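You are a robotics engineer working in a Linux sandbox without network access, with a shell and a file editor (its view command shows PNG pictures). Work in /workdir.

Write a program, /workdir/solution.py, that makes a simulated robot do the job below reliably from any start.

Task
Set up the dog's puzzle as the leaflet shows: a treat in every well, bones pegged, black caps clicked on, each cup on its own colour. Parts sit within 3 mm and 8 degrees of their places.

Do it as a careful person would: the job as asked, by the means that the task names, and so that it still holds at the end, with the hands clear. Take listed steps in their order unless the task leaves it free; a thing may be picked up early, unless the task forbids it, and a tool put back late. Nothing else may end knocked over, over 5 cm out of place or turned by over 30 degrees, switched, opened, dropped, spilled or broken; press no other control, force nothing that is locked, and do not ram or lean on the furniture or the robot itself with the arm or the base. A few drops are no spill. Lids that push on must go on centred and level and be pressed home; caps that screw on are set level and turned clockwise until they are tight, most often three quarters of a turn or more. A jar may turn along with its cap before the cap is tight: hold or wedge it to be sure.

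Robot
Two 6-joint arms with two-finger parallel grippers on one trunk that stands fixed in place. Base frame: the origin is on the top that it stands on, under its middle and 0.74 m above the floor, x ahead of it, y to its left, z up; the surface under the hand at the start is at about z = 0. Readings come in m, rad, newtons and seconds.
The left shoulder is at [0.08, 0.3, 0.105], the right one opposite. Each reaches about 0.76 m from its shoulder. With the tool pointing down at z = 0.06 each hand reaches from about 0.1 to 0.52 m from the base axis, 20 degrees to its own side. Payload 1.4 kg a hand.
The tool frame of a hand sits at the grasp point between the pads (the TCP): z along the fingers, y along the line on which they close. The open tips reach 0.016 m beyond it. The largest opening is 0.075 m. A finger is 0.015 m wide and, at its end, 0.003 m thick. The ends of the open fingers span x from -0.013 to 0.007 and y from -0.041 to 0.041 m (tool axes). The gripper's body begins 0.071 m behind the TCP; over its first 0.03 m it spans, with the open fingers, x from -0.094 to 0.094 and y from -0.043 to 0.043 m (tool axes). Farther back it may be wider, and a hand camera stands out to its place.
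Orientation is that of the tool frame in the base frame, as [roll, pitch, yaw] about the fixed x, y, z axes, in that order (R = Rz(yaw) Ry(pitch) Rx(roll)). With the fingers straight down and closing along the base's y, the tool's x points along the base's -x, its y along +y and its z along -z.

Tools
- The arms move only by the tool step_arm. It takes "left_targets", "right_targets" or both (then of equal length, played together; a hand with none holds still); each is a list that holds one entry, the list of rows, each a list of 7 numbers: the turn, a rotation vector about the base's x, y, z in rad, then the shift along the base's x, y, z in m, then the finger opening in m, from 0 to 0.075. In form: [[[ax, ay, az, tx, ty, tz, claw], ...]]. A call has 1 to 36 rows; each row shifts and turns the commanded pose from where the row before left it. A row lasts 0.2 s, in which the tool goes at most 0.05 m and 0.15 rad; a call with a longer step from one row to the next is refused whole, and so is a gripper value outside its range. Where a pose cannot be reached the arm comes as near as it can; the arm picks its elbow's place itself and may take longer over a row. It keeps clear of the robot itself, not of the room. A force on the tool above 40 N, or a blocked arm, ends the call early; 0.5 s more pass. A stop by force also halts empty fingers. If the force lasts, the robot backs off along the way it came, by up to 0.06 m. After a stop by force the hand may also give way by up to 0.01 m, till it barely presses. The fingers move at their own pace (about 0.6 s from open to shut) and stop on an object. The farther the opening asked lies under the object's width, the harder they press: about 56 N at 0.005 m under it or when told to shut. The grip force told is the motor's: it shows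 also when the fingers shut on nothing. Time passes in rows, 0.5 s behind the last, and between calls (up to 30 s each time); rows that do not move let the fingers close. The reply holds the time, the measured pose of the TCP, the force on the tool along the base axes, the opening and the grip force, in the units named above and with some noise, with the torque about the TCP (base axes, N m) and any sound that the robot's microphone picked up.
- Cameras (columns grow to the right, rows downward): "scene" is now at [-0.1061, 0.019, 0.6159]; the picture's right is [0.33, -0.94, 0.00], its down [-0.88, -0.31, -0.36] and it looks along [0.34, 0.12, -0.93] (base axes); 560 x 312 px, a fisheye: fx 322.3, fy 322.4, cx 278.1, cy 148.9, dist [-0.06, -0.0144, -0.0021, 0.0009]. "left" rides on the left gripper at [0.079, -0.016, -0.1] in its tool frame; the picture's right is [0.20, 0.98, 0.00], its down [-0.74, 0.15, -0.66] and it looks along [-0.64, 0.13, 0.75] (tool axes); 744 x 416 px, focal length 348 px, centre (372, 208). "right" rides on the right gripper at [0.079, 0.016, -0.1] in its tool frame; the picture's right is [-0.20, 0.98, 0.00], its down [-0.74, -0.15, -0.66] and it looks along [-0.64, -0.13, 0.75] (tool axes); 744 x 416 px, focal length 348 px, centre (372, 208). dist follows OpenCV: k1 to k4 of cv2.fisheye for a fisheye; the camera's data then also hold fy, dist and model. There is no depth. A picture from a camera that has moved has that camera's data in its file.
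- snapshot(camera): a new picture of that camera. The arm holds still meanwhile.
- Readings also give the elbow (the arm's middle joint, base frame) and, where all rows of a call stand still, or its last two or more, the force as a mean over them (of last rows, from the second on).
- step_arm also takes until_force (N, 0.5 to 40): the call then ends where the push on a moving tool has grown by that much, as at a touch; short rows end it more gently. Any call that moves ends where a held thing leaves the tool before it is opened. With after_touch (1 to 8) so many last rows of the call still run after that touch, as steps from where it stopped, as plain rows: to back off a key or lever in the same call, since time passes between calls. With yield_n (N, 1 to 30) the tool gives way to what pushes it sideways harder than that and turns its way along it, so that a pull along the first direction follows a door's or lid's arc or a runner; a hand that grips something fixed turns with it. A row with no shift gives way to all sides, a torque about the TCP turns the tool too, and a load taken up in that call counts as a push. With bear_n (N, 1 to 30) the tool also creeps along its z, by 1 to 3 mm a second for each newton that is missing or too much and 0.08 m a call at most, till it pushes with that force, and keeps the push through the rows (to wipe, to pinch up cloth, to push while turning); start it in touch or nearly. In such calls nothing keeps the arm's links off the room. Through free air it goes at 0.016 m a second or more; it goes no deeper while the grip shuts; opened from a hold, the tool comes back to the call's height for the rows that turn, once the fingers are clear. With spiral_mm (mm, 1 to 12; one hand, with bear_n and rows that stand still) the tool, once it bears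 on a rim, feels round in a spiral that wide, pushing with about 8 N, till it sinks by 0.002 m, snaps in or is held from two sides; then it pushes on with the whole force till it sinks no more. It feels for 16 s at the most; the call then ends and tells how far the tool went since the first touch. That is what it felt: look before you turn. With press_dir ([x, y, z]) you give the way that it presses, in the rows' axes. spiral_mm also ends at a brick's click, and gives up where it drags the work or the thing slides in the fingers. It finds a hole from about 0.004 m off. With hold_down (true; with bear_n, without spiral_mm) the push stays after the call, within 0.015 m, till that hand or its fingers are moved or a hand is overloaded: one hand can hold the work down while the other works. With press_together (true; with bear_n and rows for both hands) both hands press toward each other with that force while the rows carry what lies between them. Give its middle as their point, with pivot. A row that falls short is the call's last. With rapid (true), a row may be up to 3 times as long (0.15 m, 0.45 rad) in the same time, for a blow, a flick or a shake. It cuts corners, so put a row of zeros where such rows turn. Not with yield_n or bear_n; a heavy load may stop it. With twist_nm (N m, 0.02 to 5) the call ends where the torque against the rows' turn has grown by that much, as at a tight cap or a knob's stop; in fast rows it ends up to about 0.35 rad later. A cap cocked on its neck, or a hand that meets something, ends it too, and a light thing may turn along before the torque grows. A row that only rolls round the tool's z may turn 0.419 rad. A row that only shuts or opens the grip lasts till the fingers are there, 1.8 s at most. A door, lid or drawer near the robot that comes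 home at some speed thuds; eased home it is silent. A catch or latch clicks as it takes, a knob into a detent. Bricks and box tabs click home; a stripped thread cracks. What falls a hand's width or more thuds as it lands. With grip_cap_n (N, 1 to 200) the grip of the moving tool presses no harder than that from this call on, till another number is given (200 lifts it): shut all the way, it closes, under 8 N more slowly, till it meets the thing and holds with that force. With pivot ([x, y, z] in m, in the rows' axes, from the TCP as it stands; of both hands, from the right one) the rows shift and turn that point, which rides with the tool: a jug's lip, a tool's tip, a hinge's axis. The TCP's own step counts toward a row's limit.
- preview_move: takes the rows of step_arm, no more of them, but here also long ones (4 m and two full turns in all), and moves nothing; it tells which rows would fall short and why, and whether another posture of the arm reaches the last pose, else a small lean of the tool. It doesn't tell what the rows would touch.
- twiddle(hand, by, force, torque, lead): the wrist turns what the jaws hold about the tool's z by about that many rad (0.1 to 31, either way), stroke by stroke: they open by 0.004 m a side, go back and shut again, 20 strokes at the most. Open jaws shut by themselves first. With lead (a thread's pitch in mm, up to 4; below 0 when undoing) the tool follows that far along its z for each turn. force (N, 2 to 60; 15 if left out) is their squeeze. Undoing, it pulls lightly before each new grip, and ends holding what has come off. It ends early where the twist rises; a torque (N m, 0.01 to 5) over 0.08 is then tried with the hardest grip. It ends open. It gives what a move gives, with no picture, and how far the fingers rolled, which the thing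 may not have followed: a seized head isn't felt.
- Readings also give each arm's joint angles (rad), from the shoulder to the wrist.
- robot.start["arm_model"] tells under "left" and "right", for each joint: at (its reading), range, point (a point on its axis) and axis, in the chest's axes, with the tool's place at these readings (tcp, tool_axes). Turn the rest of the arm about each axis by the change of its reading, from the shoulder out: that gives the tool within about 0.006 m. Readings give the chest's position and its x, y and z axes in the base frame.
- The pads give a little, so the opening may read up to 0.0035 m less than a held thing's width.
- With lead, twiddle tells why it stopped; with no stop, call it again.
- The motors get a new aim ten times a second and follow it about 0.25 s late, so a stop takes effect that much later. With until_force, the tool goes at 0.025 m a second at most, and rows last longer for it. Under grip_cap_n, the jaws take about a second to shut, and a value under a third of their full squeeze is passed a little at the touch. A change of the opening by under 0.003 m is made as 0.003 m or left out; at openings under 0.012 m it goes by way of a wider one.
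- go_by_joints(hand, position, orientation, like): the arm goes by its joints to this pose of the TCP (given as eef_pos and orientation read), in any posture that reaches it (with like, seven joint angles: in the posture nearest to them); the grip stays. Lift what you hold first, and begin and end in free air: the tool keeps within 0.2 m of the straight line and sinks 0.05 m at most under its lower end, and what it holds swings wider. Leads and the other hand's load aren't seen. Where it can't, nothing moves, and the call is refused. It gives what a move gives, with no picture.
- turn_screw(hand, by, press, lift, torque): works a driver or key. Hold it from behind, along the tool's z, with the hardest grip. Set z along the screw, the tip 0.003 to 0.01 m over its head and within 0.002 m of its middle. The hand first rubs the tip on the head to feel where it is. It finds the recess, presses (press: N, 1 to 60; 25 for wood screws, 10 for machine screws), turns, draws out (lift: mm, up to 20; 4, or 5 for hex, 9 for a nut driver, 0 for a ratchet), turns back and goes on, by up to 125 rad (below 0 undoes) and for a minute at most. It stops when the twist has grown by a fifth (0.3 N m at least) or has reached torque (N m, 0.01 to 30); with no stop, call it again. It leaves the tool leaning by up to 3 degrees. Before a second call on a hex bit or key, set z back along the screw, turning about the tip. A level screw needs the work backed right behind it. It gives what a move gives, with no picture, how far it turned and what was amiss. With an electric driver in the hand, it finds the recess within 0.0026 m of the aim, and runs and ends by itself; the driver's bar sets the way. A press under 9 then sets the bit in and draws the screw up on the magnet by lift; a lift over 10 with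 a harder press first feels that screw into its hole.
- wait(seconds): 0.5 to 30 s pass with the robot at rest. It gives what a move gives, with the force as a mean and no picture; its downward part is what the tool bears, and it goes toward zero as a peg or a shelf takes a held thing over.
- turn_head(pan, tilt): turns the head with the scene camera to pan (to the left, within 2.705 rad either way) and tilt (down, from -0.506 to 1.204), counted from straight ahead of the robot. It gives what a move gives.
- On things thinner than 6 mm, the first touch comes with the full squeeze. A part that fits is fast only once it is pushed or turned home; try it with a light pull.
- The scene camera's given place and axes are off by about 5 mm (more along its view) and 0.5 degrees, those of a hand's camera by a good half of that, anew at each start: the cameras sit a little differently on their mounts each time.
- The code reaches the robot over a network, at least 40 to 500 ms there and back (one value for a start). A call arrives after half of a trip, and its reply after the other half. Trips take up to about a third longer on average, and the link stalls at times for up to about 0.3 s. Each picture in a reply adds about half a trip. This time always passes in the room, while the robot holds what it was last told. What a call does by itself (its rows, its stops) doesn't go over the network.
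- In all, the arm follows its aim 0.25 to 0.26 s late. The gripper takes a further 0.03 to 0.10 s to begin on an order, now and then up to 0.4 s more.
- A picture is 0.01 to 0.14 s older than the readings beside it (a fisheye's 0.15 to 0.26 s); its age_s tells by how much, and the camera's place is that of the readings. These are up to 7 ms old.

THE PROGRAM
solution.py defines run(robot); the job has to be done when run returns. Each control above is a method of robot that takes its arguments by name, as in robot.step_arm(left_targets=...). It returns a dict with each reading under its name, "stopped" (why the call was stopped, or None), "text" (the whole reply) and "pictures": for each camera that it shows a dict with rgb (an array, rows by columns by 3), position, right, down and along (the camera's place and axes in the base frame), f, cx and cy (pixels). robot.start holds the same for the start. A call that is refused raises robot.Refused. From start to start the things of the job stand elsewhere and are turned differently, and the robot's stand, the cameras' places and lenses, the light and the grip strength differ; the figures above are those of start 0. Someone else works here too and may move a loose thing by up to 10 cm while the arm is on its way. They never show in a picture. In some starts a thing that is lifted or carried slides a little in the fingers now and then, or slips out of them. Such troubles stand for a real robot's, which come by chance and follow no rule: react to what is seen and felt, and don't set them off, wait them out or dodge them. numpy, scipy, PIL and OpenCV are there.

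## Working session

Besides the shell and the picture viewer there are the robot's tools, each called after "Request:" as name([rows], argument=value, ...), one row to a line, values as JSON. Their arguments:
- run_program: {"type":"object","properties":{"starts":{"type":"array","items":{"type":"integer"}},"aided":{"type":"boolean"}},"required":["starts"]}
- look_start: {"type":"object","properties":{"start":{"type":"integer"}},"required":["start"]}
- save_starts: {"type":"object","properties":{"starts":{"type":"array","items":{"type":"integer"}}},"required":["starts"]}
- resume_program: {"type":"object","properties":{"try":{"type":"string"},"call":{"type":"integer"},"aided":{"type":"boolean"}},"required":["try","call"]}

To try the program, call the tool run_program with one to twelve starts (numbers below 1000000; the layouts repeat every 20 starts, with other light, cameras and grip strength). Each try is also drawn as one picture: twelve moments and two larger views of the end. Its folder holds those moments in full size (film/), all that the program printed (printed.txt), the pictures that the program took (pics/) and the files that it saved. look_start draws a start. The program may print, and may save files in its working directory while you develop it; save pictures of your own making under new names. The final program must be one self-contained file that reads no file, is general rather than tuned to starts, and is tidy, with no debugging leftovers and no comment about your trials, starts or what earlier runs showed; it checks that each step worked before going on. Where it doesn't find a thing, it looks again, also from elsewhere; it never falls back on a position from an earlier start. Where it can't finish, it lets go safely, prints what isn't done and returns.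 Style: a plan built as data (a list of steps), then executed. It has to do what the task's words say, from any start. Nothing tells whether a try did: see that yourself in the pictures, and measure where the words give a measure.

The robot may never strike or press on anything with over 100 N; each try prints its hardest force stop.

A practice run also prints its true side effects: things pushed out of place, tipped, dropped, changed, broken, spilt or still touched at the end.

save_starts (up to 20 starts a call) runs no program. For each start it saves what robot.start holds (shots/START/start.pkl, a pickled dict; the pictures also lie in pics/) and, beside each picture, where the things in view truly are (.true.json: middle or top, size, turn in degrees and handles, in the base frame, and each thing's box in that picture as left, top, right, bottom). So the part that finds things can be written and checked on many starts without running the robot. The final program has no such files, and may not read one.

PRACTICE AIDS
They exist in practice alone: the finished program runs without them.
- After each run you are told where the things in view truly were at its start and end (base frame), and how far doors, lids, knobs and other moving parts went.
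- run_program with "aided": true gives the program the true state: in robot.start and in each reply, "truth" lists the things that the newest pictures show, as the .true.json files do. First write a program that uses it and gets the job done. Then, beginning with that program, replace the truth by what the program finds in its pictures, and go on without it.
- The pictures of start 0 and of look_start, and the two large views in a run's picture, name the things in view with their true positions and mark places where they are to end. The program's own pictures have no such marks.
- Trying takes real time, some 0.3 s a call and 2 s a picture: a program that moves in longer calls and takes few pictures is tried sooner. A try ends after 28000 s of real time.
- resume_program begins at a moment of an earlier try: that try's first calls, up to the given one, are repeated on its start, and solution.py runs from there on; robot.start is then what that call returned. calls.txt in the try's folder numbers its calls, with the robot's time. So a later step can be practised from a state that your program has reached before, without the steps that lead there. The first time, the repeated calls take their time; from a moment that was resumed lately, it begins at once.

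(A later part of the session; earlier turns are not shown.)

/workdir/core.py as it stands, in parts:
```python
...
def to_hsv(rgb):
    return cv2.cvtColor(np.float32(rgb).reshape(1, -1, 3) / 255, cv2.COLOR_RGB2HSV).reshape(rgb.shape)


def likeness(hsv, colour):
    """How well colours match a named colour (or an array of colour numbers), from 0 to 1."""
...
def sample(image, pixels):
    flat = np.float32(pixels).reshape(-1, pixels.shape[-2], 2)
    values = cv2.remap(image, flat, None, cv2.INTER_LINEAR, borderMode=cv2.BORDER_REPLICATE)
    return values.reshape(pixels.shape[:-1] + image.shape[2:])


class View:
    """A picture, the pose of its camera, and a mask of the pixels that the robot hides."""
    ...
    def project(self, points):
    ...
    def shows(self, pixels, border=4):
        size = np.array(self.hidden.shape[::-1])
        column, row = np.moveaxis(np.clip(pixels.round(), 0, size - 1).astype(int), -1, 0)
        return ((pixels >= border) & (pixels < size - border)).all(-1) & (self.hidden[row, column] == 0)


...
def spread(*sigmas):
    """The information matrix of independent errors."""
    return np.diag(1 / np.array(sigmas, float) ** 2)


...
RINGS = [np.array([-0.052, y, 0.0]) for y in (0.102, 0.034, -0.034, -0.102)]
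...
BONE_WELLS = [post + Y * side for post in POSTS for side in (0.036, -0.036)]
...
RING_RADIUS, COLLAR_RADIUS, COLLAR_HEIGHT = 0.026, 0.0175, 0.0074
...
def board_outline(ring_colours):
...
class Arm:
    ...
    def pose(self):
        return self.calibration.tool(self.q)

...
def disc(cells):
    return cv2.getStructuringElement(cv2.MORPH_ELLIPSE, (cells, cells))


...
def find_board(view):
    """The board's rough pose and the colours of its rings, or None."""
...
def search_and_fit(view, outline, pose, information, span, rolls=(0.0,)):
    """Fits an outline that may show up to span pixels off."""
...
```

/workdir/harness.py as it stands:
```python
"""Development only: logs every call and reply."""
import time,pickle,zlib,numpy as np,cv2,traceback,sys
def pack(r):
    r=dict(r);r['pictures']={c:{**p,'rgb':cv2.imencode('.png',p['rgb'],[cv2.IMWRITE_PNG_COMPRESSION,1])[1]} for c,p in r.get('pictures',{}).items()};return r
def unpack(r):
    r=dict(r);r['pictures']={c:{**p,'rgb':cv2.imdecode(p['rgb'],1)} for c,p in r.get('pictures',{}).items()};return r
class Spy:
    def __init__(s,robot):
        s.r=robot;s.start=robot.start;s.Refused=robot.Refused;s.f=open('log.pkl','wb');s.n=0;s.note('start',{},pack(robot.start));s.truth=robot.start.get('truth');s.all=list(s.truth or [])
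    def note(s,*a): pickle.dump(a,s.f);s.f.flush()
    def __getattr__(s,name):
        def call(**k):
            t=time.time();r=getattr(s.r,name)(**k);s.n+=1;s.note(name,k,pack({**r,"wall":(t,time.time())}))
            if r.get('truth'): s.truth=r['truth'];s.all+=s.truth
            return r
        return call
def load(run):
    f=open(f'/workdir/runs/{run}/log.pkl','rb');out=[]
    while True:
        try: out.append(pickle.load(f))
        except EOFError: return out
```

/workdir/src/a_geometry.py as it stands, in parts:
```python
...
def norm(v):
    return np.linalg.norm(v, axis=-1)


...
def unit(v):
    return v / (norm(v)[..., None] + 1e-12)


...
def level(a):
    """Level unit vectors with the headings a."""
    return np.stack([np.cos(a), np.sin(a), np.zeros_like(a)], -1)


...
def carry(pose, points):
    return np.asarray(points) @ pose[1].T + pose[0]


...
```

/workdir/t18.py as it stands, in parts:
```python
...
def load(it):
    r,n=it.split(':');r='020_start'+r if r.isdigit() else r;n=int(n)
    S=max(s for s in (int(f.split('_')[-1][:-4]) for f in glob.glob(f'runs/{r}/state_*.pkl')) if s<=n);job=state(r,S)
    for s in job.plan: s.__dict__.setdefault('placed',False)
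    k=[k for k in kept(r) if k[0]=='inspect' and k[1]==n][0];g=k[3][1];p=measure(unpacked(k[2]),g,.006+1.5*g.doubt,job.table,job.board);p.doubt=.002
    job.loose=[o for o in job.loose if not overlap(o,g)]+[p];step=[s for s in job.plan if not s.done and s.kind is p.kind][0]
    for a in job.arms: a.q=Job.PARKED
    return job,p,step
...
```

Request:
run_program(starts=[301,303,305,306,309,310,311,313,314,315,318,319], aided=false)

```text
start 301: the program ran to its end; ended at 1114 s after 467 calls; force stops 0; side effects: none; picture: runs/027_start301/film.png
truly, at the start (base frame, m): marrow treat middle [0.272, 0.202, 0.018], turned 80.0 degrees; marrow treat middle [0.246, 0.373, 0.012], turned -16.0 degrees; marrow treat middle [0.125, 0.119, 0.009], turned 20.0 degrees; marrow treat middle [0.246, 0.25, 0.018], turned 0.0 degrees; marrow treat middle [0.52, 0.268, 0.011], turned -90.0 degrees; marrow treat middle [0.427, 0.313, 0.018], turned -116.0 degrees; marrow treat middle [0.354, 0.351, 0.018], turned 59.0 degrees; marrow treat middle [0.293, 0.144, 0.018], turned -90.0 degrees; green puzzle cup middle [0.46, 0.075, 0.03], turned -13.0 degrees; red puzzle cup middle [0.49, 0.198, 0.03], turned 5.0 degrees; yellow puzzle cup middle [0.425, 0.162, 0.03], turned 13.0 degrees; purple puzzle cup middle [0.368, 0.276, 0.03], turned 162.0 degrees; bone paddle middle [0.497, -0.361, 0.021], turned -170.0 degrees; lock peg middle [0.448, -0.151, 0.028], turned -158.0 degrees; bone paddle middle [0.37, -0.28, 0.021], turned -90.0 degrees; lock peg middle [0.44, -0.253, 0.028], turned -167.0 degrees
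truly, at the end (base frame, m): green puzzle cup middle [0.254, 0.072, 0.06], turned -22.0 degrees; red puzzle cup middle [0.255, 0.004, 0.06], turned -96.0 degrees; yellow puzzle cup middle [0.255, -0.064, 0.06], turned -19.0 degrees; purple puzzle cup middle [0.254, -0.131, 0.06], turned 110.0 degrees; bone paddle middle [0.347, -0.097, 0.051], turned -91.0 degrees; lock peg middle [0.326, 0.039, 0.046], turned -176.0 degrees; bone paddle middle [0.348, 0.039, 0.051], turned -92.0 degrees; lock peg middle [0.326, -0.098, 0.046], turned -167.0 degrees; black post cap middle [0.358, 0.038, 0.073], turned 128.0 degrees; black post cap middle [0.358, -0.098, 0.073], turned 34.0 degrees

start 303: the program ran to its end; ended at 1402 s after 543 calls; force stops 0; side effects: none; picture: runs/027_start303/film.png
truly, at the start (base frame, m): marrow treat middle [0.263, 0.205, 0.018], turned 177.0 degrees; marrow treat middle [0.264, 0.243, 0.018], turned -3.0 degrees; marrow treat middle [0.199, 0.188, 0.018], turned -173.0 degrees; marrow treat middle [0.129, 0.159, 0.009], turned -48.0 degrees; marrow treat middle [0.446, 0.322, 0.018], turned 179.0 degrees; marrow treat middle [0.289, 0.288, 0.018], turned 170.0 degrees; marrow treat middle [0.313, 0.33, 0.018], turned -144.0 degrees; marrow treat middle [0.293, 0.144, 0.018], turned -90.0 degrees; green puzzle cup middle [0.486, -0.122, 0.03], turned -6.0 degrees; red puzzle cup middle [0.45, 0.245, 0.03], turned -54.0 degrees; yellow puzzle cup middle [0.474, 0.072, 0.03], turned 120.0 degrees; purple puzzle cup middle [0.372, 0.195, 0.03], turned 131.0 degrees; bone paddle middle [0.408, -0.247, 0.021], turned 155.0 degrees; lock peg middle [0.422, -0.111, 0.028], turned -136.0 degrees; bone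 paddle middle [0.343, -0.384, 0.021], turned -48.0 degrees; lock peg middle [0.305, -0.29, 0.028], turned -90.0 degrees
truly, at the end (base frame, m): marrow treat middle [0.253, 0.071, 0.027], turned 169.0 degrees; green puzzle cup middle [0.254, 0.072, 0.06], turned 50.0 degrees; red puzzle cup middle [0.255, 0.004, 0.06], turned -100.0 degrees; yellow puzzle cup middle [0.254, -0.065, 0.06], turned 61.0 degrees; purple puzzle cup middle [0.255, -0.132, 0.06], turned 93.0 degrees; bone paddle middle [0.348, 0.039, 0.051], turned -90.0 degrees; lock peg middle [0.326, 0.038, 0.046], turned -159.0 degrees; bone paddle middle [0.348, -0.098, 0.051], turned -90.0 degrees; lock peg middle [0.326, -0.098, 0.046], turned -97.0 degrees; black post cap middle [0.358, 0.038, 0.073], turned -160.0 degrees; black post cap middle [0.358, -0.098, 0.073], turned -38.0 degrees
cap 2: the looks at the cap don't agree
cap 2: the cap doesn't go in

start 305: the program ran to its end; ended at 3513 s after 1028 calls; force stops 0; side effects: none; picture: runs/027_start305/film.png
truly, at the start (base frame, m): marrow treat middle [0.273, 0.221, 0.018], turned -72.0 degrees; marrow treat middle [0.231, 0.372, 0.013], turned -10.0 degrees; marrow treat middle [0.124, 0.15, 0.009], turned -71.0 degrees; marrow treat middle [0.275, 0.275, 0.018], turned 162.0 degrees; marrow treat middle [0.412, 0.289, 0.018], turned -46.0 degrees; marrow treat middle [0.402, 0.372, 0.013], turned -74.0 degrees; marrow treat middle [0.521, 0.211, 0.011], turned -88.0 degrees; marrow treat middle [0.445, 0.354, 0.018], turned 103.0 degrees; green puzzle cup middle [0.376, 0.189, 0.03], turned 157.0 degrees; red puzzle cup middle [0.35, 0.28, 0.03], turned 102.0 degrees; yellow puzzle cup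 middle [0.456, 0.105, 0.03], turned 147.0 degrees; purple puzzle cup middle [0.512, 0.273, 0.027], turned -85.0 degrees; bone paddle middle [0.483, -0.348, 0.021], turned 72.0 degrees; lock peg middle [0.455, 0.01, 0.028], turned -150.0 degrees; bone paddle middle [0.37, -0.28, 0.021], turned -90.0 degrees; lock peg middle [0.388, -0.365, 0.028], turned -79.0 degrees
truly, at the end (base frame, m): green puzzle cup middle [0.255, 0.072, 0.06], turned 138.0 degrees; red puzzle cup middle [0.255, 0.004, 0.06], turned 50.0 degrees; yellow puzzle cup middle [0.254, -0.065, 0.06], turned 114.0 degrees; purple puzzle cup middle [0.254, -0.131, 0.06], turned -115.0 degrees; bone paddle middle [0.348, -0.097, 0.051], turned -91.0 degrees; lock peg middle [0.326, -0.097, 0.046], turned -177.0 degrees; bone paddle middle [0.347, 0.038, 0.051], turned -91.0 degrees; lock peg middle [0.326, 0.038, 0.046], turned -71.0 degrees; black post cap middle [0.358, 0.038, 0.073], turned 156.0 degrees; black post cap middle [0.358, -0.098, 0.073], turned 55.0 degrees
treat 1: the treat is not where it was seen
treat 5: the treat is not where it was seen
treat 5: the treat is not where it was seen
treat 5: the treat is not where it was seen
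treat 5: the treat is not where it was seen
treat 8: the treat is not where it was seen
treat 8: the treat is not where it was seen
treat 8: the treat is not where it was seen
treat 8: no treat is to be seen

start 306: the program ran to its end; ended at 957 s after 412 calls; force stops 0; side effects: none; picture: runs/027_start306/film.png
truly, at the start (base frame, m): marrow treat middle [0.239, 0.615, 0.018], turned -90.0 degrees; marrow treat middle [0.231, 0.448, 0.018], turned -90.0 degrees; marrow treat middle [0.383, 0.681, 0.011], turned -173.0 degrees; marrow treat middle [0.446, 0.679, 0.011], turned 0.0 degrees; marrow treat middle [0.319, 0.515, 0.018], turned 156.0 degrees; marrow treat middle [0.293, 0.444, 0.018], turned -90.0 degrees; green puzzle cup middle [0.442, 0.422, 0.03], turned 113.0 degrees; red puzzle cup middle [0.41, 0.552, 0.03], turned 158.0 degrees; yellow puzzle cup middle [0.455, 0.283, 0.03], turned 52.0 degrees; purple puzzle cup middle [0.487, 0.585, 0.03], turned -114.0 degrees; bone paddle middle [0.392, 0.034, 0.021], turned 4.0 degrees; lock peg middle [0.437, 0.139, 0.028], turned 174.0 degrees; bone paddle middle [0.344, -0.089, 0.021], turned 80.0 degrees; lock peg middle [0.284, 0.08, 0.028], turned 65.0 degrees; black post cap middle [0.118, 0.104, 0.009], turned 102.0 degrees; black post cap middle [0.087, 0.046, 0.009], turned -178.0 degrees
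truly, at the end (base frame, m): green puzzle cup middle [0.254, 0.372, 0.06], turned 122.0 degrees; red puzzle cup middle [0.253, 0.304, 0.06], turned 118.0 degrees; yellow puzzle cup middle [0.254, 0.236, 0.06], turned 36.0 degrees; purple puzzle cup middle [0.254, 0.168, 0.06], turned 175.0 degrees; bone paddle middle [0.348, 0.338, 0.051], turned -90.0 degrees; lock peg middle [0.326, 0.202, 0.046], turned -169.0 degrees; bone paddle middle [0.348, 0.202, 0.051], turned -91.0 degrees; lock peg middle [0.325, 0.338, 0.046], turned 115.0 degrees; black post cap middle [0.358, 0.338, 0.073], turned -175.0 degrees; black post cap middle [0.358, 0.202, 0.073], turned -149.0 degrees

start 309: the program ran to its end; ended at 1193 s after 429 calls; force stops 0; side effects: none; picture: runs/027_start309/film.png
truly, at the start (base frame, m): marrow treat middle [0.277, 0.375, 0.011], turned 0.0 degrees; marrow treat middle [0.232, 0.301, 0.018], turned 118.0 degrees; marrow treat middle [0.205, 0.189, 0.018], turned -25.0 degrees; marrow treat middle [0.184, 0.108, 0.018], turned -107.0 degrees; marrow treat middle [0.371, 0.305, 0.018], turned -134.0 degrees; marrow treat middle [0.292, 0.261, 0.018], turned -90.0 degrees; marrow treat middle [0.341, 0.255, 0.018], turned 29.0 degrees; marrow treat middle [0.335, 0.358, 0.018], turned 9.0 degrees; green puzzle cup middle [0.483, 0.108, 0.03], turned 23.0 degrees; red puzzle cup middle [0.464, 0.223, 0.03], turned 115.0 degrees; yellow puzzle cup middle [0.319, 0.159, 0.03], turned 123.0 degrees; purple puzzle cup middle [0.441, 0.307, 0.03], turned -4.0 degrees; bone paddle middle [0.455, -0.28, 0.021], turned -90.0 degrees; lock peg middle [0.476, 0.02, 0.028], turned -62.0 degrees; bone paddle middle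 [0.37, -0.28, 0.021], turned -90.0 degrees; lock peg middle [0.291, -0.372, 0.028], turned 26.0 degrees
truly, at the end (base frame, m): green puzzle cup middle [0.255, 0.071, 0.06], turned -22.0 degrees; red puzzle cup middle [0.254, 0.003, 0.06], turned 69.0 degrees; yellow puzzle cup middle [0.253, -0.064, 0.06], turned 57.0 degrees; purple puzzle cup middle [0.254, -0.131, 0.06], turned -61.0 degrees; bone paddle middle [0.348, -0.098, 0.051], turned -94.0 degrees; lock peg middle [0.326, -0.097, 0.046], turned -48.0 degrees; bone paddle middle [0.348, 0.039, 0.051], turned -91.0 degrees; lock peg middle [0.326, 0.038, 0.046], turned 45.0 degrees; black post cap middle [0.358, -0.098, 0.073], turned 164.0 degrees; black post cap middle [0.358, 0.038, 0.073], turned -16.0 degrees
treat 2: the treat is not where it was seen

start 310: the program ran to its end; ended at 1296 s after 497 calls; force stops 0; side effects: none; picture: runs/027_start310/film.png
truly, at the start (base frame, m): marrow treat middle [0.169, -0.024, 0.013], turned -7.0 degrees; marrow treat middle [0.159, -0.089, 0.011], turned 94.0 degrees; marrow treat middle [0.259, 0.158, 0.018], turned 21.0 degrees; marrow treat middle [0.262, 0.036, 0.018], turned 174.0 degrees; marrow treat middle [0.302, 0.158, 0.018], turned -127.0 degrees; marrow treat middle [0.387, 0.114, 0.018], turned -104.0 degrees; marrow treat middle [0.298, 0.005, 0.018], turned -90.0 degrees; marrow treat middle [0.293, -0.056, 0.018], turned -90.0 degrees; green puzzle cup middle [0.45, -0.069, 0.03], turned -91.0 degrees; red puzzle cup middle [0.324, 0.058, 0.03], turned 89.0 degrees; yellow puzzle cup middle [0.353, -0.042, 0.03], turned 111.0 degrees; purple puzzle cup middle [0.419, 0.045, 0.03], turned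 -40.0 degrees; bone paddle middle [0.455, -0.48, 0.021], turned -90.0 degrees; lock peg middle [0.437, -0.35, 0.028], turned -43.0 degrees; bone paddle middle [0.37, -0.48, 0.021], turned -90.0 degrees; black post cap middle [0.093, -0.461, 0.009], turned -156.0 degrees
truly, at the end (base frame, m): green puzzle cup middle [0.254, -0.127, 0.06], turned -78.0 degrees; red puzzle cup middle [0.255, -0.196, 0.06], turned 71.0 degrees; yellow puzzle cup middle [0.254, -0.264, 0.06], turned 84.0 degrees; purple puzzle cup middle [0.255, -0.332, 0.06], turned -104.0 degrees; bone paddle middle [0.348, -0.297, 0.051], turned -91.0 degrees; lock peg middle [0.326, -0.162, 0.046], turned -28.0 degrees; bone paddle middle [0.347, -0.162, 0.051], turned -90.0 degrees; lock peg middle [0.326, -0.297, 0.046], turned 106.0 degrees; black post cap middle [0.358, -0.162, 0.073], turned 35.0 degrees; black post cap middle [0.358, -0.298, 0.073], turned -44.0 degrees
truly, parts that move: brown carton back top flap turns from 90 (shut) to 0 (open) degrees: 0 at the start, 0 to 0 on the way, 0 at the end; brown carton back wall turns from 90 (shut) to 0 (open) degrees: 178 at the start, 178 to 178 on the way, 178 at the end
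treat 3: the right arm stopped: stopped in row 8 (right hand): the held thing left the tool; the commanded pose is now the measured one
cap 2: the cap is not where it was seen
cap 2: the cap is not where it was seen
purple cup: the right arm stopped: stopped in row 10 (right hand): the held thing left the tool; the commanded pose is now the measured one

start 311: the program ran to its end; ended at 1173 s after 455 calls; force stops 0; side effects: none; picture: runs/027_start311/film.png
truly, at the start (base frame, m): marrow treat middle [0.266, -0.028, 0.018], turned -170.0 degrees; marrow treat middle [0.181, -0.009, 0.018], turned 125.0 degrees; marrow treat middle [0.095, -0.081, 0.009], turned -147.0 degrees; marrow treat middle [0.148, -0.061, 0.009], turned -170.0 degrees; marrow treat middle [0.4, -0.01, 0.018], turned -117.0 degrees; marrow treat middle [0.415, 0.175, 0.011], turned -1.0 degrees; marrow treat middle [0.345, 0.121, 0.018], turned 135.0 degrees; marrow treat middle [0.285, 0.124, 0.018], turned 24.0 degrees; green puzzle cup middle [0.438, -0.334, 0.03], turned -12.0 degrees; red puzzle cup middle [0.402, 0.11, 0.03], turned -4.0 degrees; yellow puzzle cup middle [0.453, -0.252, 0.03], turned 71.0 degrees; purple puzzle cup middle [0.514, 0.066, 0.027], turned 21.0 degrees; bone paddle middle [0.455, -0.48, 0.021], turned -90.0 degrees; bone paddle middle [0.37, -0.48, 0.021], turned -90.0 degrees; lock peg middle [0.387, -0.588, 0.028], turned -42.0 degrees; black post cap middle [0.194, -0.444, 0.018], turned 174.0 degrees
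truly, at the end (base frame, m): green puzzle cup middle [0.254, -0.129, 0.06], turned 19.0 degrees; red puzzle cup middle [0.254, -0.195, 0.06], turned -55.0 degrees; yellow puzzle cup middle [0.254, -0.264, 0.06], turned 69.0 degrees; purple puzzle cup middle [0.254, -0.332, 0.06], turned -58.0 degrees; bone paddle middle [0.348, -0.162, 0.051], turned -90.0 degrees; lock peg middle [0.326, -0.162, 0.046], turned -65.0 degrees; bone paddle middle [0.348, -0.298, 0.051], turned -90.0 degrees; lock peg middle [0.326, -0.298, 0.046], turned -4.0 degrees; black post cap middle [0.358, -0.162, 0.073], turned -120.0 degrees; black post cap middle [0.358, -0.298, 0.073], turned 112.0 degrees; red tape gun middle [0.119, 0.677, 0.029], turned 5.0 degrees; address label middle [0.185, 0.53, 0.075], turned -90.0 degrees
treat 4: the treat is not where it was seen

start 313: the program ran to its end; ended at 1260 s after 468 calls; force stops 0; side effects: none; picture: runs/027_start313/film.png
truly, at the start (base frame, m): marrow treat middle [0.183, 0.131, 0.011], turned -2.0 degrees; marrow treat middle [0.16, -0.114, 0.018], turned 168.0 degrees; marrow treat middle [0.218, 0.066, 0.018], turned 42.0 degrees; marrow treat middle [0.077, -0.124, 0.009], turned 88.0 degrees; marrow treat middle [0.467, -0.035, 0.011], turned 89.0 degrees; marrow treat middle [0.3, -0.055, 0.018], turned -75.0 degrees; marrow treat middle [0.248, -0.075, 0.018], turned -33.0 degrees; marrow treat middle [0.35, -0.056, 0.018], turned -148.0 degrees; green puzzle cup middle [0.421, -0.165, 0.03], turned 113.0 degrees; red puzzle cup middle [0.448, 0.077, 0.03], turned -26.0 degrees; yellow puzzle cup middle [0.398, -0.335, 0.03], turned 49.0 degrees; purple puzzle cup middle [0.349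, 0.079, 0.03], turned 13.0 degrees; bone paddle middle [0.436, -0.621, 0.021], turned -86.0 degrees; lock peg middle [0.389, -0.273, 0.028], turned 166.0 degrees; bone paddle middle [0.32, -0.53, 0.021], turned -90.0 degrees; lock peg middle [0.253, -0.572, 0.028], turned -115.0 degrees
truly, at the end (base frame, m): green puzzle cup middle [0.204, -0.179, 0.06], turned 149.0 degrees; red puzzle cup middle [0.205, -0.246, 0.06], turned -104.0 degrees; yellow puzzle cup middle [0.205, -0.314, 0.06], turned 7.0 degrees; purple puzzle cup middle [0.204, -0.381, 0.06], turned -100.0 degrees; bone paddle middle [0.298, -0.349, 0.051], turned -89.0 degrees; lock peg middle [0.275, -0.212, 0.046], turned 159.0 degrees; bone paddle middle [0.298, -0.212, 0.051], turned -90.0 degrees; lock peg middle [0.275, -0.348, 0.046], turned -63.0 degrees; black post cap middle [0.308, -0.348, 0.073], turned 40.0 degrees; black post cap middle [0.308, -0.212, 0.073], turned 82.0 degrees; brown carton back bottom flap middle [-0.046, 0.835, 0.011], turned to 0.0 degrees (shut 90.0, open 0.0); red tape gun middle [0.069, 0.627, 0.029], turned 5.0 degrees; address label middle [0.135, 0.48, 0.075], turned -90.0 degrees
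truly, parts that move: brown carton back bottom flap turns from 90 (shut) to 0 (open) degrees: 0 at the start, 0 to 0 on the way, 0 at the end
treat 1: the right arm stopped: stopped in row 22 (right hand): the held thing left the tool; the commanded pose is now the measured one
treat 1: the treat is not where it was seen
red cup: a pose is out of the left arm's reach

start 314: the program ran to its end; ended at 2505 s after 727 calls; force stops 0; side effects: none; picture: runs/027_start314/film.png
truly, at the start (base frame, m): marrow treat middle [0.114, 0.222, 0.011], turned 97.0 degrees; marrow treat middle [0.217, 0.193, 0.018], turned 155.0 degrees; marrow treat middle [0.132, 0.162, 0.018], turned -12.0 degrees; marrow treat middle [0.433, 0.398, 0.018], turned -143.0 degrees; marrow treat middle [0.383, 0.277, 0.018], turned 24.0 degrees; marrow treat middle [0.269, 0.275, 0.018], turned -52.0 degrees; green puzzle cup middle [0.409, 0.161, 0.03], turned -64.0 degrees; red puzzle cup middle [0.325, 0.31, 0.03], turned -90.0 degrees; yellow puzzle cup middle [0.428, -0.056, 0.03], turned 12.0 degrees; purple puzzle cup middle [0.305, 0.375, 0.03], turned 161.0 degrees; bone paddle middle [0.424, -0.215, 0.021], turned -81.0 degrees; lock peg middle [0.427, 0.039, 0.028], turned 71.0 degrees; bone paddle middle [0.293, -0.332, 0.021], turned 61.0 degrees; lock peg middle [0.356, -0.23, 0.028], turned 172.0 degrees; black post cap middle [0.056, -0.156, 0.009], turned -141.0 degrees; black post cap middle [0.191, -0.339, 0.018], turned 89.0 degrees
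truly, at the end (base frame, m): green puzzle cup middle [0.204, 0.122, 0.06], turned -136.0 degrees; red puzzle cup middle [0.204, 0.053, 0.06], turned -151.0 degrees; yellow puzzle cup middle [0.204, -0.013, 0.06], turned 73.0 degrees; purple puzzle cup middle [0.204, -0.081, 0.06], turned 48.0 degrees; bone paddle middle [0.297, -0.047, 0.051], turned -91.0 degrees; lock peg middle [0.276, -0.047, 0.046], turned 148.0 degrees; bone paddle middle [0.297, 0.089, 0.051], turned -90.0 degrees; lock peg middle [0.276, 0.089, 0.046], turned 153.0 degrees; black post cap middle [0.308, 0.088, 0.073], turned -134.0 degrees; black post cap middle [0.308, -0.048, 0.073], turned -169.0 degrees
bone 1: the right arm stopped: stopped in row 7 (right hand): the held thing left the tool; the commanded pose is now the measured one
bone 2: the bone is not where it was seen
bone 2: no bone is to be seen
cap 1: the left arm stopped: out of reach
cap 1: the left arm stopped: out of reach
cap 1: the left arm stopped: out of reach
cap 1: the left arm stopped: out of reach
cap 1: the left arm stopped: out of reach
cap 1: the left arm stopped: out of reach
yellow cup: the yellow cup is not where it was seen

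start 315: the program ran to its end; ended at 1221 s after 456 calls; force stops 0; side effects: none; picture: runs/027_start315/film.png
truly, at the start (base frame, m): marrow treat middle [0.209, 0.1, 0.018], turned 8.0 degrees; marrow treat middle [0.114, -0.132, 0.011], turned -91.0 degrees; marrow treat middle [0.026, -0.113, 0.009], turned -7.0 degrees; marrow treat middle [0.19, 0.008, 0.018], turned -103.0 degrees; marrow treat middle [0.294, 0.098, 0.018], turned -89.0 degrees; marrow treat middle [0.275, -0.027, 0.018], turned -57.0 degrees; marrow treat middle [0.352, 0.126, 0.011], turned -3.0 degrees; marrow treat middle [0.246, 0.084, 0.018], turned 180.0 degrees; green puzzle cup middle [0.35, -0.067, 0.03], turned -46.0 degrees; red puzzle cup middle [0.325, 0.032, 0.03], turned 97.0 degrees; yellow puzzle cup middle [0.425, -0.283, 0.03], turned -38.0 degrees; purple puzzle cup middle [0.398, 0.054, 0.03], turned -45.0 degrees; bone paddle middle [0.435, -0.619, 0.021], turned 170.0 degrees; lock peg middle [0.37, -0.452, 0.028], turned 27.0 degrees; bone paddle middle [0.268, -0.626, 0.021], turned 92.0 degrees; lock peg middle [0.342, -0.583, 0.028], turned 58.0 degrees
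truly, at the end (base frame, m): marrow treat middle [0.204, -0.248, 0.027], turned -45.0 degrees; marrow treat middle [0.206, -0.179, 0.027], turned 44.0 degrees; green puzzle cup middle [0.204, -0.178, 0.06], turned -39.0 degrees; red puzzle cup middle [0.204, -0.246, 0.06], turned 23.0 degrees; yellow puzzle cup middle [0.204, -0.314, 0.06], turned -88.0 degrees; purple puzzle cup middle [0.204, -0.383, 0.06], turned -158.0 degrees; bone paddle middle [0.298, -0.348, 0.051], turned -90.0 degrees; lock peg middle [0.277, -0.212, 0.046], turned 62.0 degrees; bone paddle middle [0.298, -0.212, 0.051], turned -90.0 degrees; lock peg middle [0.276, -0.348, 0.046], turned 101.0 degrees; black post cap middle [0.308, -0.212, 0.073], turned -16.0 degrees; black post cap middle [0.308, -0.348, 0.073], turned 124.0 degrees; brown carton right bottom flap middle [-0.042, 0.8, 0.005], turned to -0.0 degrees (shut 90.0, open 0.0); red tape gun middle [0.069, 0.627, 0.029], turned 5.0 degrees; brown carton back bottom flap middle [-0.046, 0.835, 0.011], turned to 0.0 degrees (shut 90.0, open 0.0); address label middle [0.135, 0.48, 0.075], turned -90.0 degrees
truly, parts that move: brown carton right bottom flap turns from 90 (shut) to 0 (open) degrees: -0 at the start, -0 to -0 on the way, -0 at the end; brown carton back bottom flap turns from 90 (shut) to 0 (open) degrees: 0 at the start, 0 to 0 on the way, 0 at the end
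treat 1: the treat is not where it was seen

start 318: the program ran to its end; ended at 1503 s after 539 calls; force stops 0; side effects: none; picture: runs/027_start318/film.png
truly, at the start (base frame, m): marrow treat middle [0.25, 0.336, 0.018], turned -34.0 degrees; marrow treat middle [0.022, 0.128, 0.009], turned -18.0 degrees; marrow treat middle [0.183, 0.264, 0.018], turned 108.0 degrees; marrow treat middle [0.515, 0.31, 0.011], turned 91.0 degrees; marrow treat middle [0.451, 0.293, 0.018], turned -105.0 degrees; marrow treat middle [0.311, 0.352, 0.018], turned -94.0 degrees; marrow treat middle [0.467, 0.362, 0.018], turned 15.0 degrees; green puzzle cup middle [0.458, 0.207, 0.03], turned 47.0 degrees; red puzzle cup middle [0.452, 0.423, 0.03], turned 64.0 degrees; yellow puzzle cup middle [0.327, 0.259, 0.03], turned 133.0 degrees; purple puzzle cup middle [0.353, 0.453, 0.03], turned 64.0 degrees; bone paddle middle [0.455, -0.18, 0.021], turned -90.0 degrees; lock peg middle [0.448, 0.038, 0.028], turned 164.0 degrees; bone paddle middle [0.37, -0.18, 0.021], turned -90.0 degrees; lock peg middle [0.296, -0.242, 0.028], turned -134.0 degrees; black post cap middle [0.068, -0.079, 0.009], turned -26.0 degrees
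truly, at the end (base frame, m): green puzzle cup middle [0.254, 0.172, 0.06], turned 27.0 degrees; red puzzle cup middle [0.254, 0.103, 0.06], turned 6.0 degrees; yellow puzzle cup middle [0.254, 0.036, 0.06], turned 98.0 degrees; purple puzzle cup middle [0.254, -0.031, 0.06], turned -19.0 degrees; bone paddle middle [0.348, 0.138, 0.051], turned -90.0 degrees; lock peg middle [0.326, 0.138, 0.046], turned -163.0 degrees; bone paddle middle [0.348, 0.003, 0.051], turned -91.0 degrees; lock peg middle [0.326, 0.002, 0.046], turned -151.0 degrees; black post cap middle [0.358, 0.138, 0.073], turned -49.0 degrees; black post cap middle [0.358, 0.002, 0.073], turned -149.0 degrees
treat 6: the treat is not where it was seen
treat 8: the treat is not where it was seen

start 319: the program ran to its end; ended at 1076 s after 466 calls; force stops 0; side effects: none; picture: runs/027_start319/film.png
truly, at the start (base frame, m): marrow treat middle [0.094, 0.041, 0.009], turned -1.0 degrees; marrow treat middle [0.24, 0.295, 0.018], turned 67.0 degrees; marrow treat middle [0.25, 0.137, 0.018], turned -43.0 degrees; marrow treat middle [0.276, 0.2, 0.018], turned -64.0 degrees; marrow treat middle [0.358, 0.177, 0.018], turned -42.0 degrees; marrow treat middle [0.311, 0.327, 0.011], turned -2.0 degrees; marrow treat middle [0.335, 0.253, 0.018], turned -85.0 degrees; marrow treat middle [0.453, 0.17, 0.018], turned 115.0 degrees; green puzzle cup middle [0.45, 0.061, 0.03], turned 102.0 degrees; red puzzle cup middle [0.401, 0.324, 0.027], turned 133.0 degrees; yellow puzzle cup middle [0.349, 0.117, 0.03], turned 52.0 degrees; purple puzzle cup middle [0.513, 0.201, 0.027], turned -3.0 degrees; bone paddle middle [0.455, -0.33, 0.021], turned -90.0 degrees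; lock peg middle [0.427, -0.205, 0.028], turned 156.0 degrees; bone paddle middle [0.37, -0.33, 0.021], turned -90.0 degrees; lock peg middle [0.412, -0.434, 0.028], turned 8.0 degrees
truly, at the end (base frame, m): green puzzle cup middle [0.254, 0.023, 0.06], turned 57.0 degrees; red puzzle cup middle [0.253, -0.046, 0.06], turned -119.0 degrees; yellow puzzle cup middle [0.254, -0.113, 0.06], turned 30.0 degrees; purple puzzle cup middle [0.255, -0.182, 0.06], turned -30.0 degrees; bone paddle middle [0.348, -0.012, 0.051], turned -92.0 degrees; lock peg middle [0.326, -0.012, 0.046], turned 133.0 degrees; bone paddle middle [0.348, -0.147, 0.051], turned -90.0 degrees; lock peg middle [0.326, -0.148, 0.046], turned 27.0 degrees; black post cap middle [0.358, -0.148, 0.073], turned 111.0 degrees; black post cap middle [0.358, -0.012, 0.073], turned -131.0 degrees
```

```bash
cd /workdir; cmp solution.py tidy.py && echo same; ls runs | tail -13; ls runs/027_start305 runs/027_start305/film; ls runs/027_start305/pics | wc -l; ls runs/027_start305/pics | head; head -20 runs/027_start305/calls.txt
```

```text
same
026_start213
027_start301
027_start303
027_start305
027_start306
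027_start309
027_start310
027_start311
027_start313
027_start314
027_start315
027_start318
027_start319
runs/027_start305:
calls.txt
film
film.png
pics
printed.txt
solution.py

runs/027_start305/film:
00_0s.png
01_104s.png
02_262s.png
03_629s.png
04_899s.png
05_1359s.png
06_1667s.png
07_1987s.png
08_2232s.png
09_2490s.png
10_2923s.png
11_3513s.png
596
000_left.json
000_left.png
000_right.json
000_right.png
000_scene.json
000_scene.png
007_scene.json
007_scene.png
013_scene.json
013_scene.png
1 1.3 s turn_head
2 5.7 s step_arm
3 9.9 s step_arm
4 11.2 s wait
5 11.5 s snapshot
6 19.7 s step_arm
7 27.6 s step_arm
8 28.9 s wait
9 29.2 s snapshot
10 41.5 s step_arm
11 42.7 s step_arm
12 43.0 s snapshot
13 48.8 s step_arm
14 49.1 s snapshot
15 57.9 s step_arm
16 58.2 s snapshot
17 65.5 s step_arm
18 65.8 s snapshot
19 70.5 s step_arm
20 70.8 s snapshot
```

View /workdir/runs/027_start305/film.png

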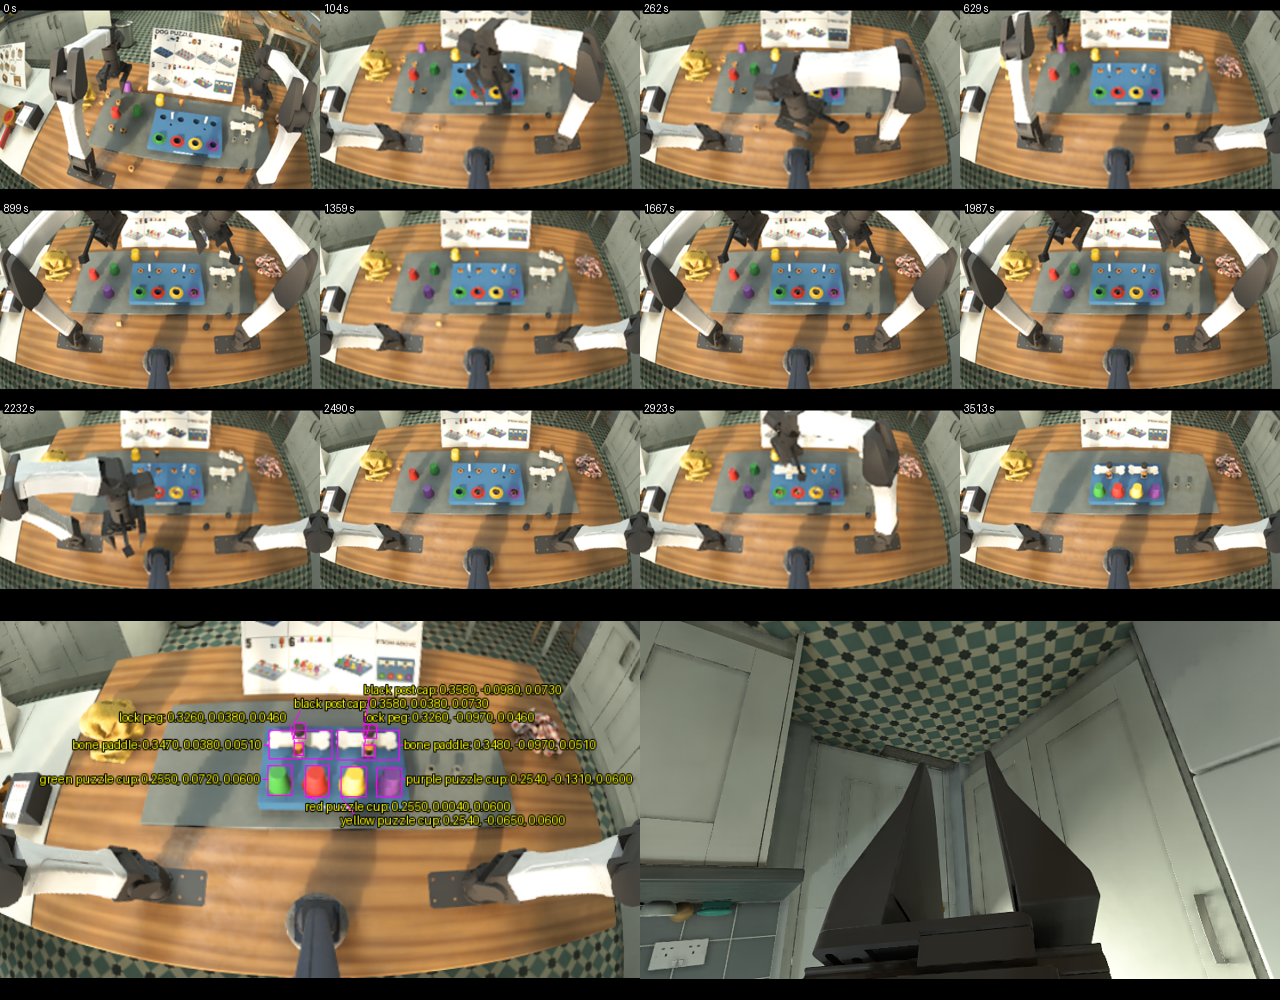

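```bash
cd /workdir; cat runs/027_start305/pics/013_scene.json | head -c 600; echo; cat > wells.py <<'E'
"""for each try: the hand picture and film frame that best show the wells once the treats are in"""
from dev import *
import glob
def pic(f):
    j=json.load(open(f[:-4]+'.json'));j['rgb']=cv2.imread(f)[...,::-1];return j
tiles=[]
for r in sorted(sum([glob.glob('runs/'+g) for g in sys.argv[1:]],[])):
    fs=sorted([f for f in glob.glob(r+'/pics/*.png') if 'scene' not in f],key=lambda f:int(f.split('/')[-1].split('_')[0]))
    best=[]
    for f in fs:
        im=cv2.imread(f)[...,::-1];hsv=to_hsv(cv2.GaussianBlur(np.float32(im),(0,0),1.5))
        blue=(likeness(hsv,'blue')>.5)&(hsv[...,1]>.3);n,lab,st,_=cv2.connectedComponentsWithStats(np.uint8(blue))
        if n<2 or st[1:,4].max()<15000: continue
        m=lab==1+st[1:,4].argmax();hull=cv2.fillConvexPoly(np.zeros(m.shape,np.uint8),cv2.convexHull(np.argwhere(m)[:,::-1].astype(np.int32)),1)>0
        tan=hull&(likeness(hsv,'biscuit')>.5);tan=cv2.morphologyEx(np.uint8(tan),cv2.MORPH_OPEN,disc(3));tan=cv2.dilate(tan,disc(13))
        n,lab,st,c=cv2.connectedComponentsWithStats(tan);k=((st[1:,4]>350)&(st[1:,4]<7000)).sum()
        best.append((min(k,8),int(f.split('/')[-1].split('_')[0]),f))
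    k,n,f=max(best);im=cv2.imread(f);im=cv2.resize(im,(560,313),interpolation=cv2.INTER_AREA)
    cv2.putText(im,f'{r[-3:]} pic {n} k{k}',(5,20),0,.6,(0,255,255),2);tiles.append(im)
while len(tiles)%3: tiles.append(0*tiles[0])
cv2.imwrite('v/a.png',np.vstack([np.hstack(tiles[i:i+3]) for i in range(0,len(tiles),3)]))
E
time python3 wells.py '027_*'
```

```text
{"position": [-0.0917, 0.0, 0.6253], "right": [0.0008, -1.0, 0.0], "down": [-0.8669, -0.0007, -0.4984], "along": [0.4984, 0.0004, -0.8669], "f": 322.3, "cx": 278.1, "cy": 148.9, "fy": 322.4, "dist": [-0.06, -0.0144, -0.0021, 0.0009], "model": "fisheye", "age_s": 0.198}
real	0m45.081s
user	0m42.372s
sys	0m1.253s
```

View /workdir/v/a.png

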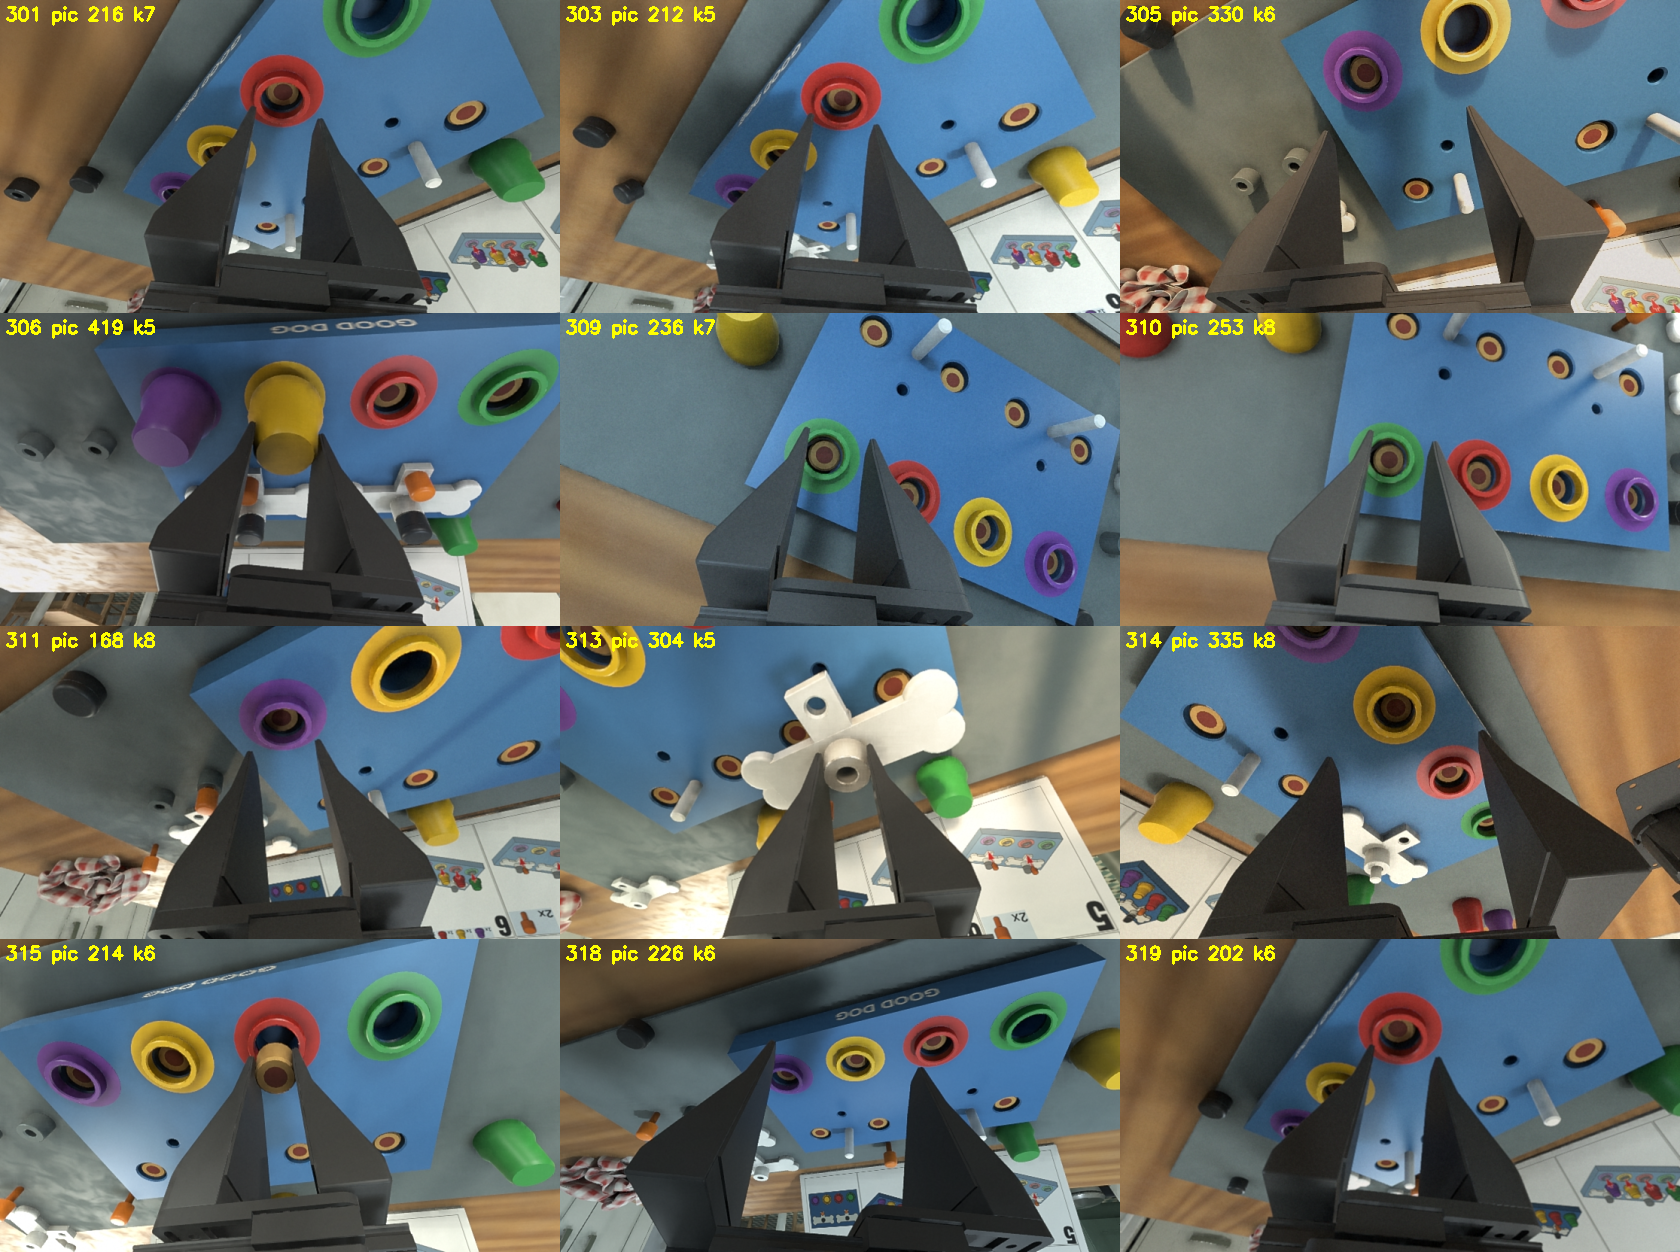

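```bash
cd /workdir; cat > wells.py <<'E'
"""for each try and well: a crop from the last hand picture in which the well is open to view"""
from dev import *
import glob
def pic(f):
    j=json.load(open(f[:-4]+'.json'));j['rgb']=cv2.imread(f)[...,::-1];return j
def num(f): return int(f.split('/')[-1].split('_')[0])
O=board_outline(['green','red','yellow','purple']);rows=[]
for r in sorted(sum([glob.glob('runs/'+g) for g in sys.argv[2:]],[])):
    for f in sorted(glob.glob(r+'/pics/*scene.png'),key=num)[1:]:
        found=find_board(View(pic(f)))
        if found: break
    b=found[0][0];B=(np.array([.306 if b[0]>.281 else .256,min((-.03,.27,-.23,-.28,.02,.07,-.08),key=lambda y:abs(y-b[1])),.039]),np.eye(3))
    wells=[(w,0.) for w in BONE_WELLS]+[(w,COLLAR_HEIGHT) for w in RINGS];crops=[None]*8
    for f in sorted([f for f in glob.glob(r+'/pics/*.png') if 'scene' not in f],key=num)[::-1]:
        todo=[i for i in range(8) if crops[i] is None]
        if not todo: break
        v=View(pic(f))
        if (likeness(v.hsv,'blue')>.5).sum()<15000: continue
        steep=[i for i in todo if unit(v.pose[0]-carry(B,wells[i][0]))[2]>(.75 if i<4 else .8) and v.shows(v.project(carry(B,wells[i][0])),-30)]
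        if not steep: continue
        fit=search_and_fit(v,O,B,spread(*[0.03]*3,*[0.1]*3),60,(-.05,0,.05))
        if fit.score<.2: continue
        for i in steep:
            top=carry(fit.pose,wells[i][0]-Z*.003);p=v.project(top)
            core_=sample(v.hsv,v.project(top+.003*level(np.arange(12)*np.pi/6))[None])[0];ring=sample(v.hsv,v.project(top+.008*level(np.arange(12)*np.pi/6))[None])[0]
            if v.shows(p,15) and (likeness(core_,'marrow')>.5).mean()>.6 and (likeness(ring,'tan')>.5).mean()>.3:
                h=int(.03*348/norm(top-v.pose[0]));c=cv2.getRectSubPix(np.uint8(v.rgb),(2*h,2*h),tuple(map(float,p)))
                c=cv2.resize(c,(110,110));cv2.putText(c,str(num(f)),(2,106),0,.4,(255,255,255),1);crops[i]=c
    row=[c if c is not None else np.zeros((110,110,3),np.uint8) for c in crops];lab=np.zeros((110,50,3),np.uint8);cv2.putText(lab,r[-3:],(2,60),0,.6,(255,255,0),2)
    rows.append(np.hstack([lab]+row));print(r,sum(c is not None for c in crops),flush=True)
cv2.imwrite(sys.argv[1],np.vstack(rows)[...,::-1])
E
(python3 wells.py v/w1.png '027_start30*' '027_start310' > /tmp/w1.txt 2>&1 &  python3 wells.py v/w2.png '027_start31[1-9]' >/tmp/w2.txt 2>&1; wait); cat /tmp/w1.txt /tmp/w2.txt; python3 -c "
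import cv2,numpy as np
cv2.imwrite('/workdir/v/a.png',np.vstack([cv2.imread('/workdir/v/w%d.png'%i) for i in (1,2)]))"
```

```text
runs/027_start301 8
runs/027_start303 8
runs/027_start305 7
runs/027_start306 8
runs/027_start309 7
runs/027_start310 8
runs/027_start311 8
runs/027_start313 7
runs/027_start314 8
runs/027_start315 7
runs/027_start318 8
runs/027_start319 6
```

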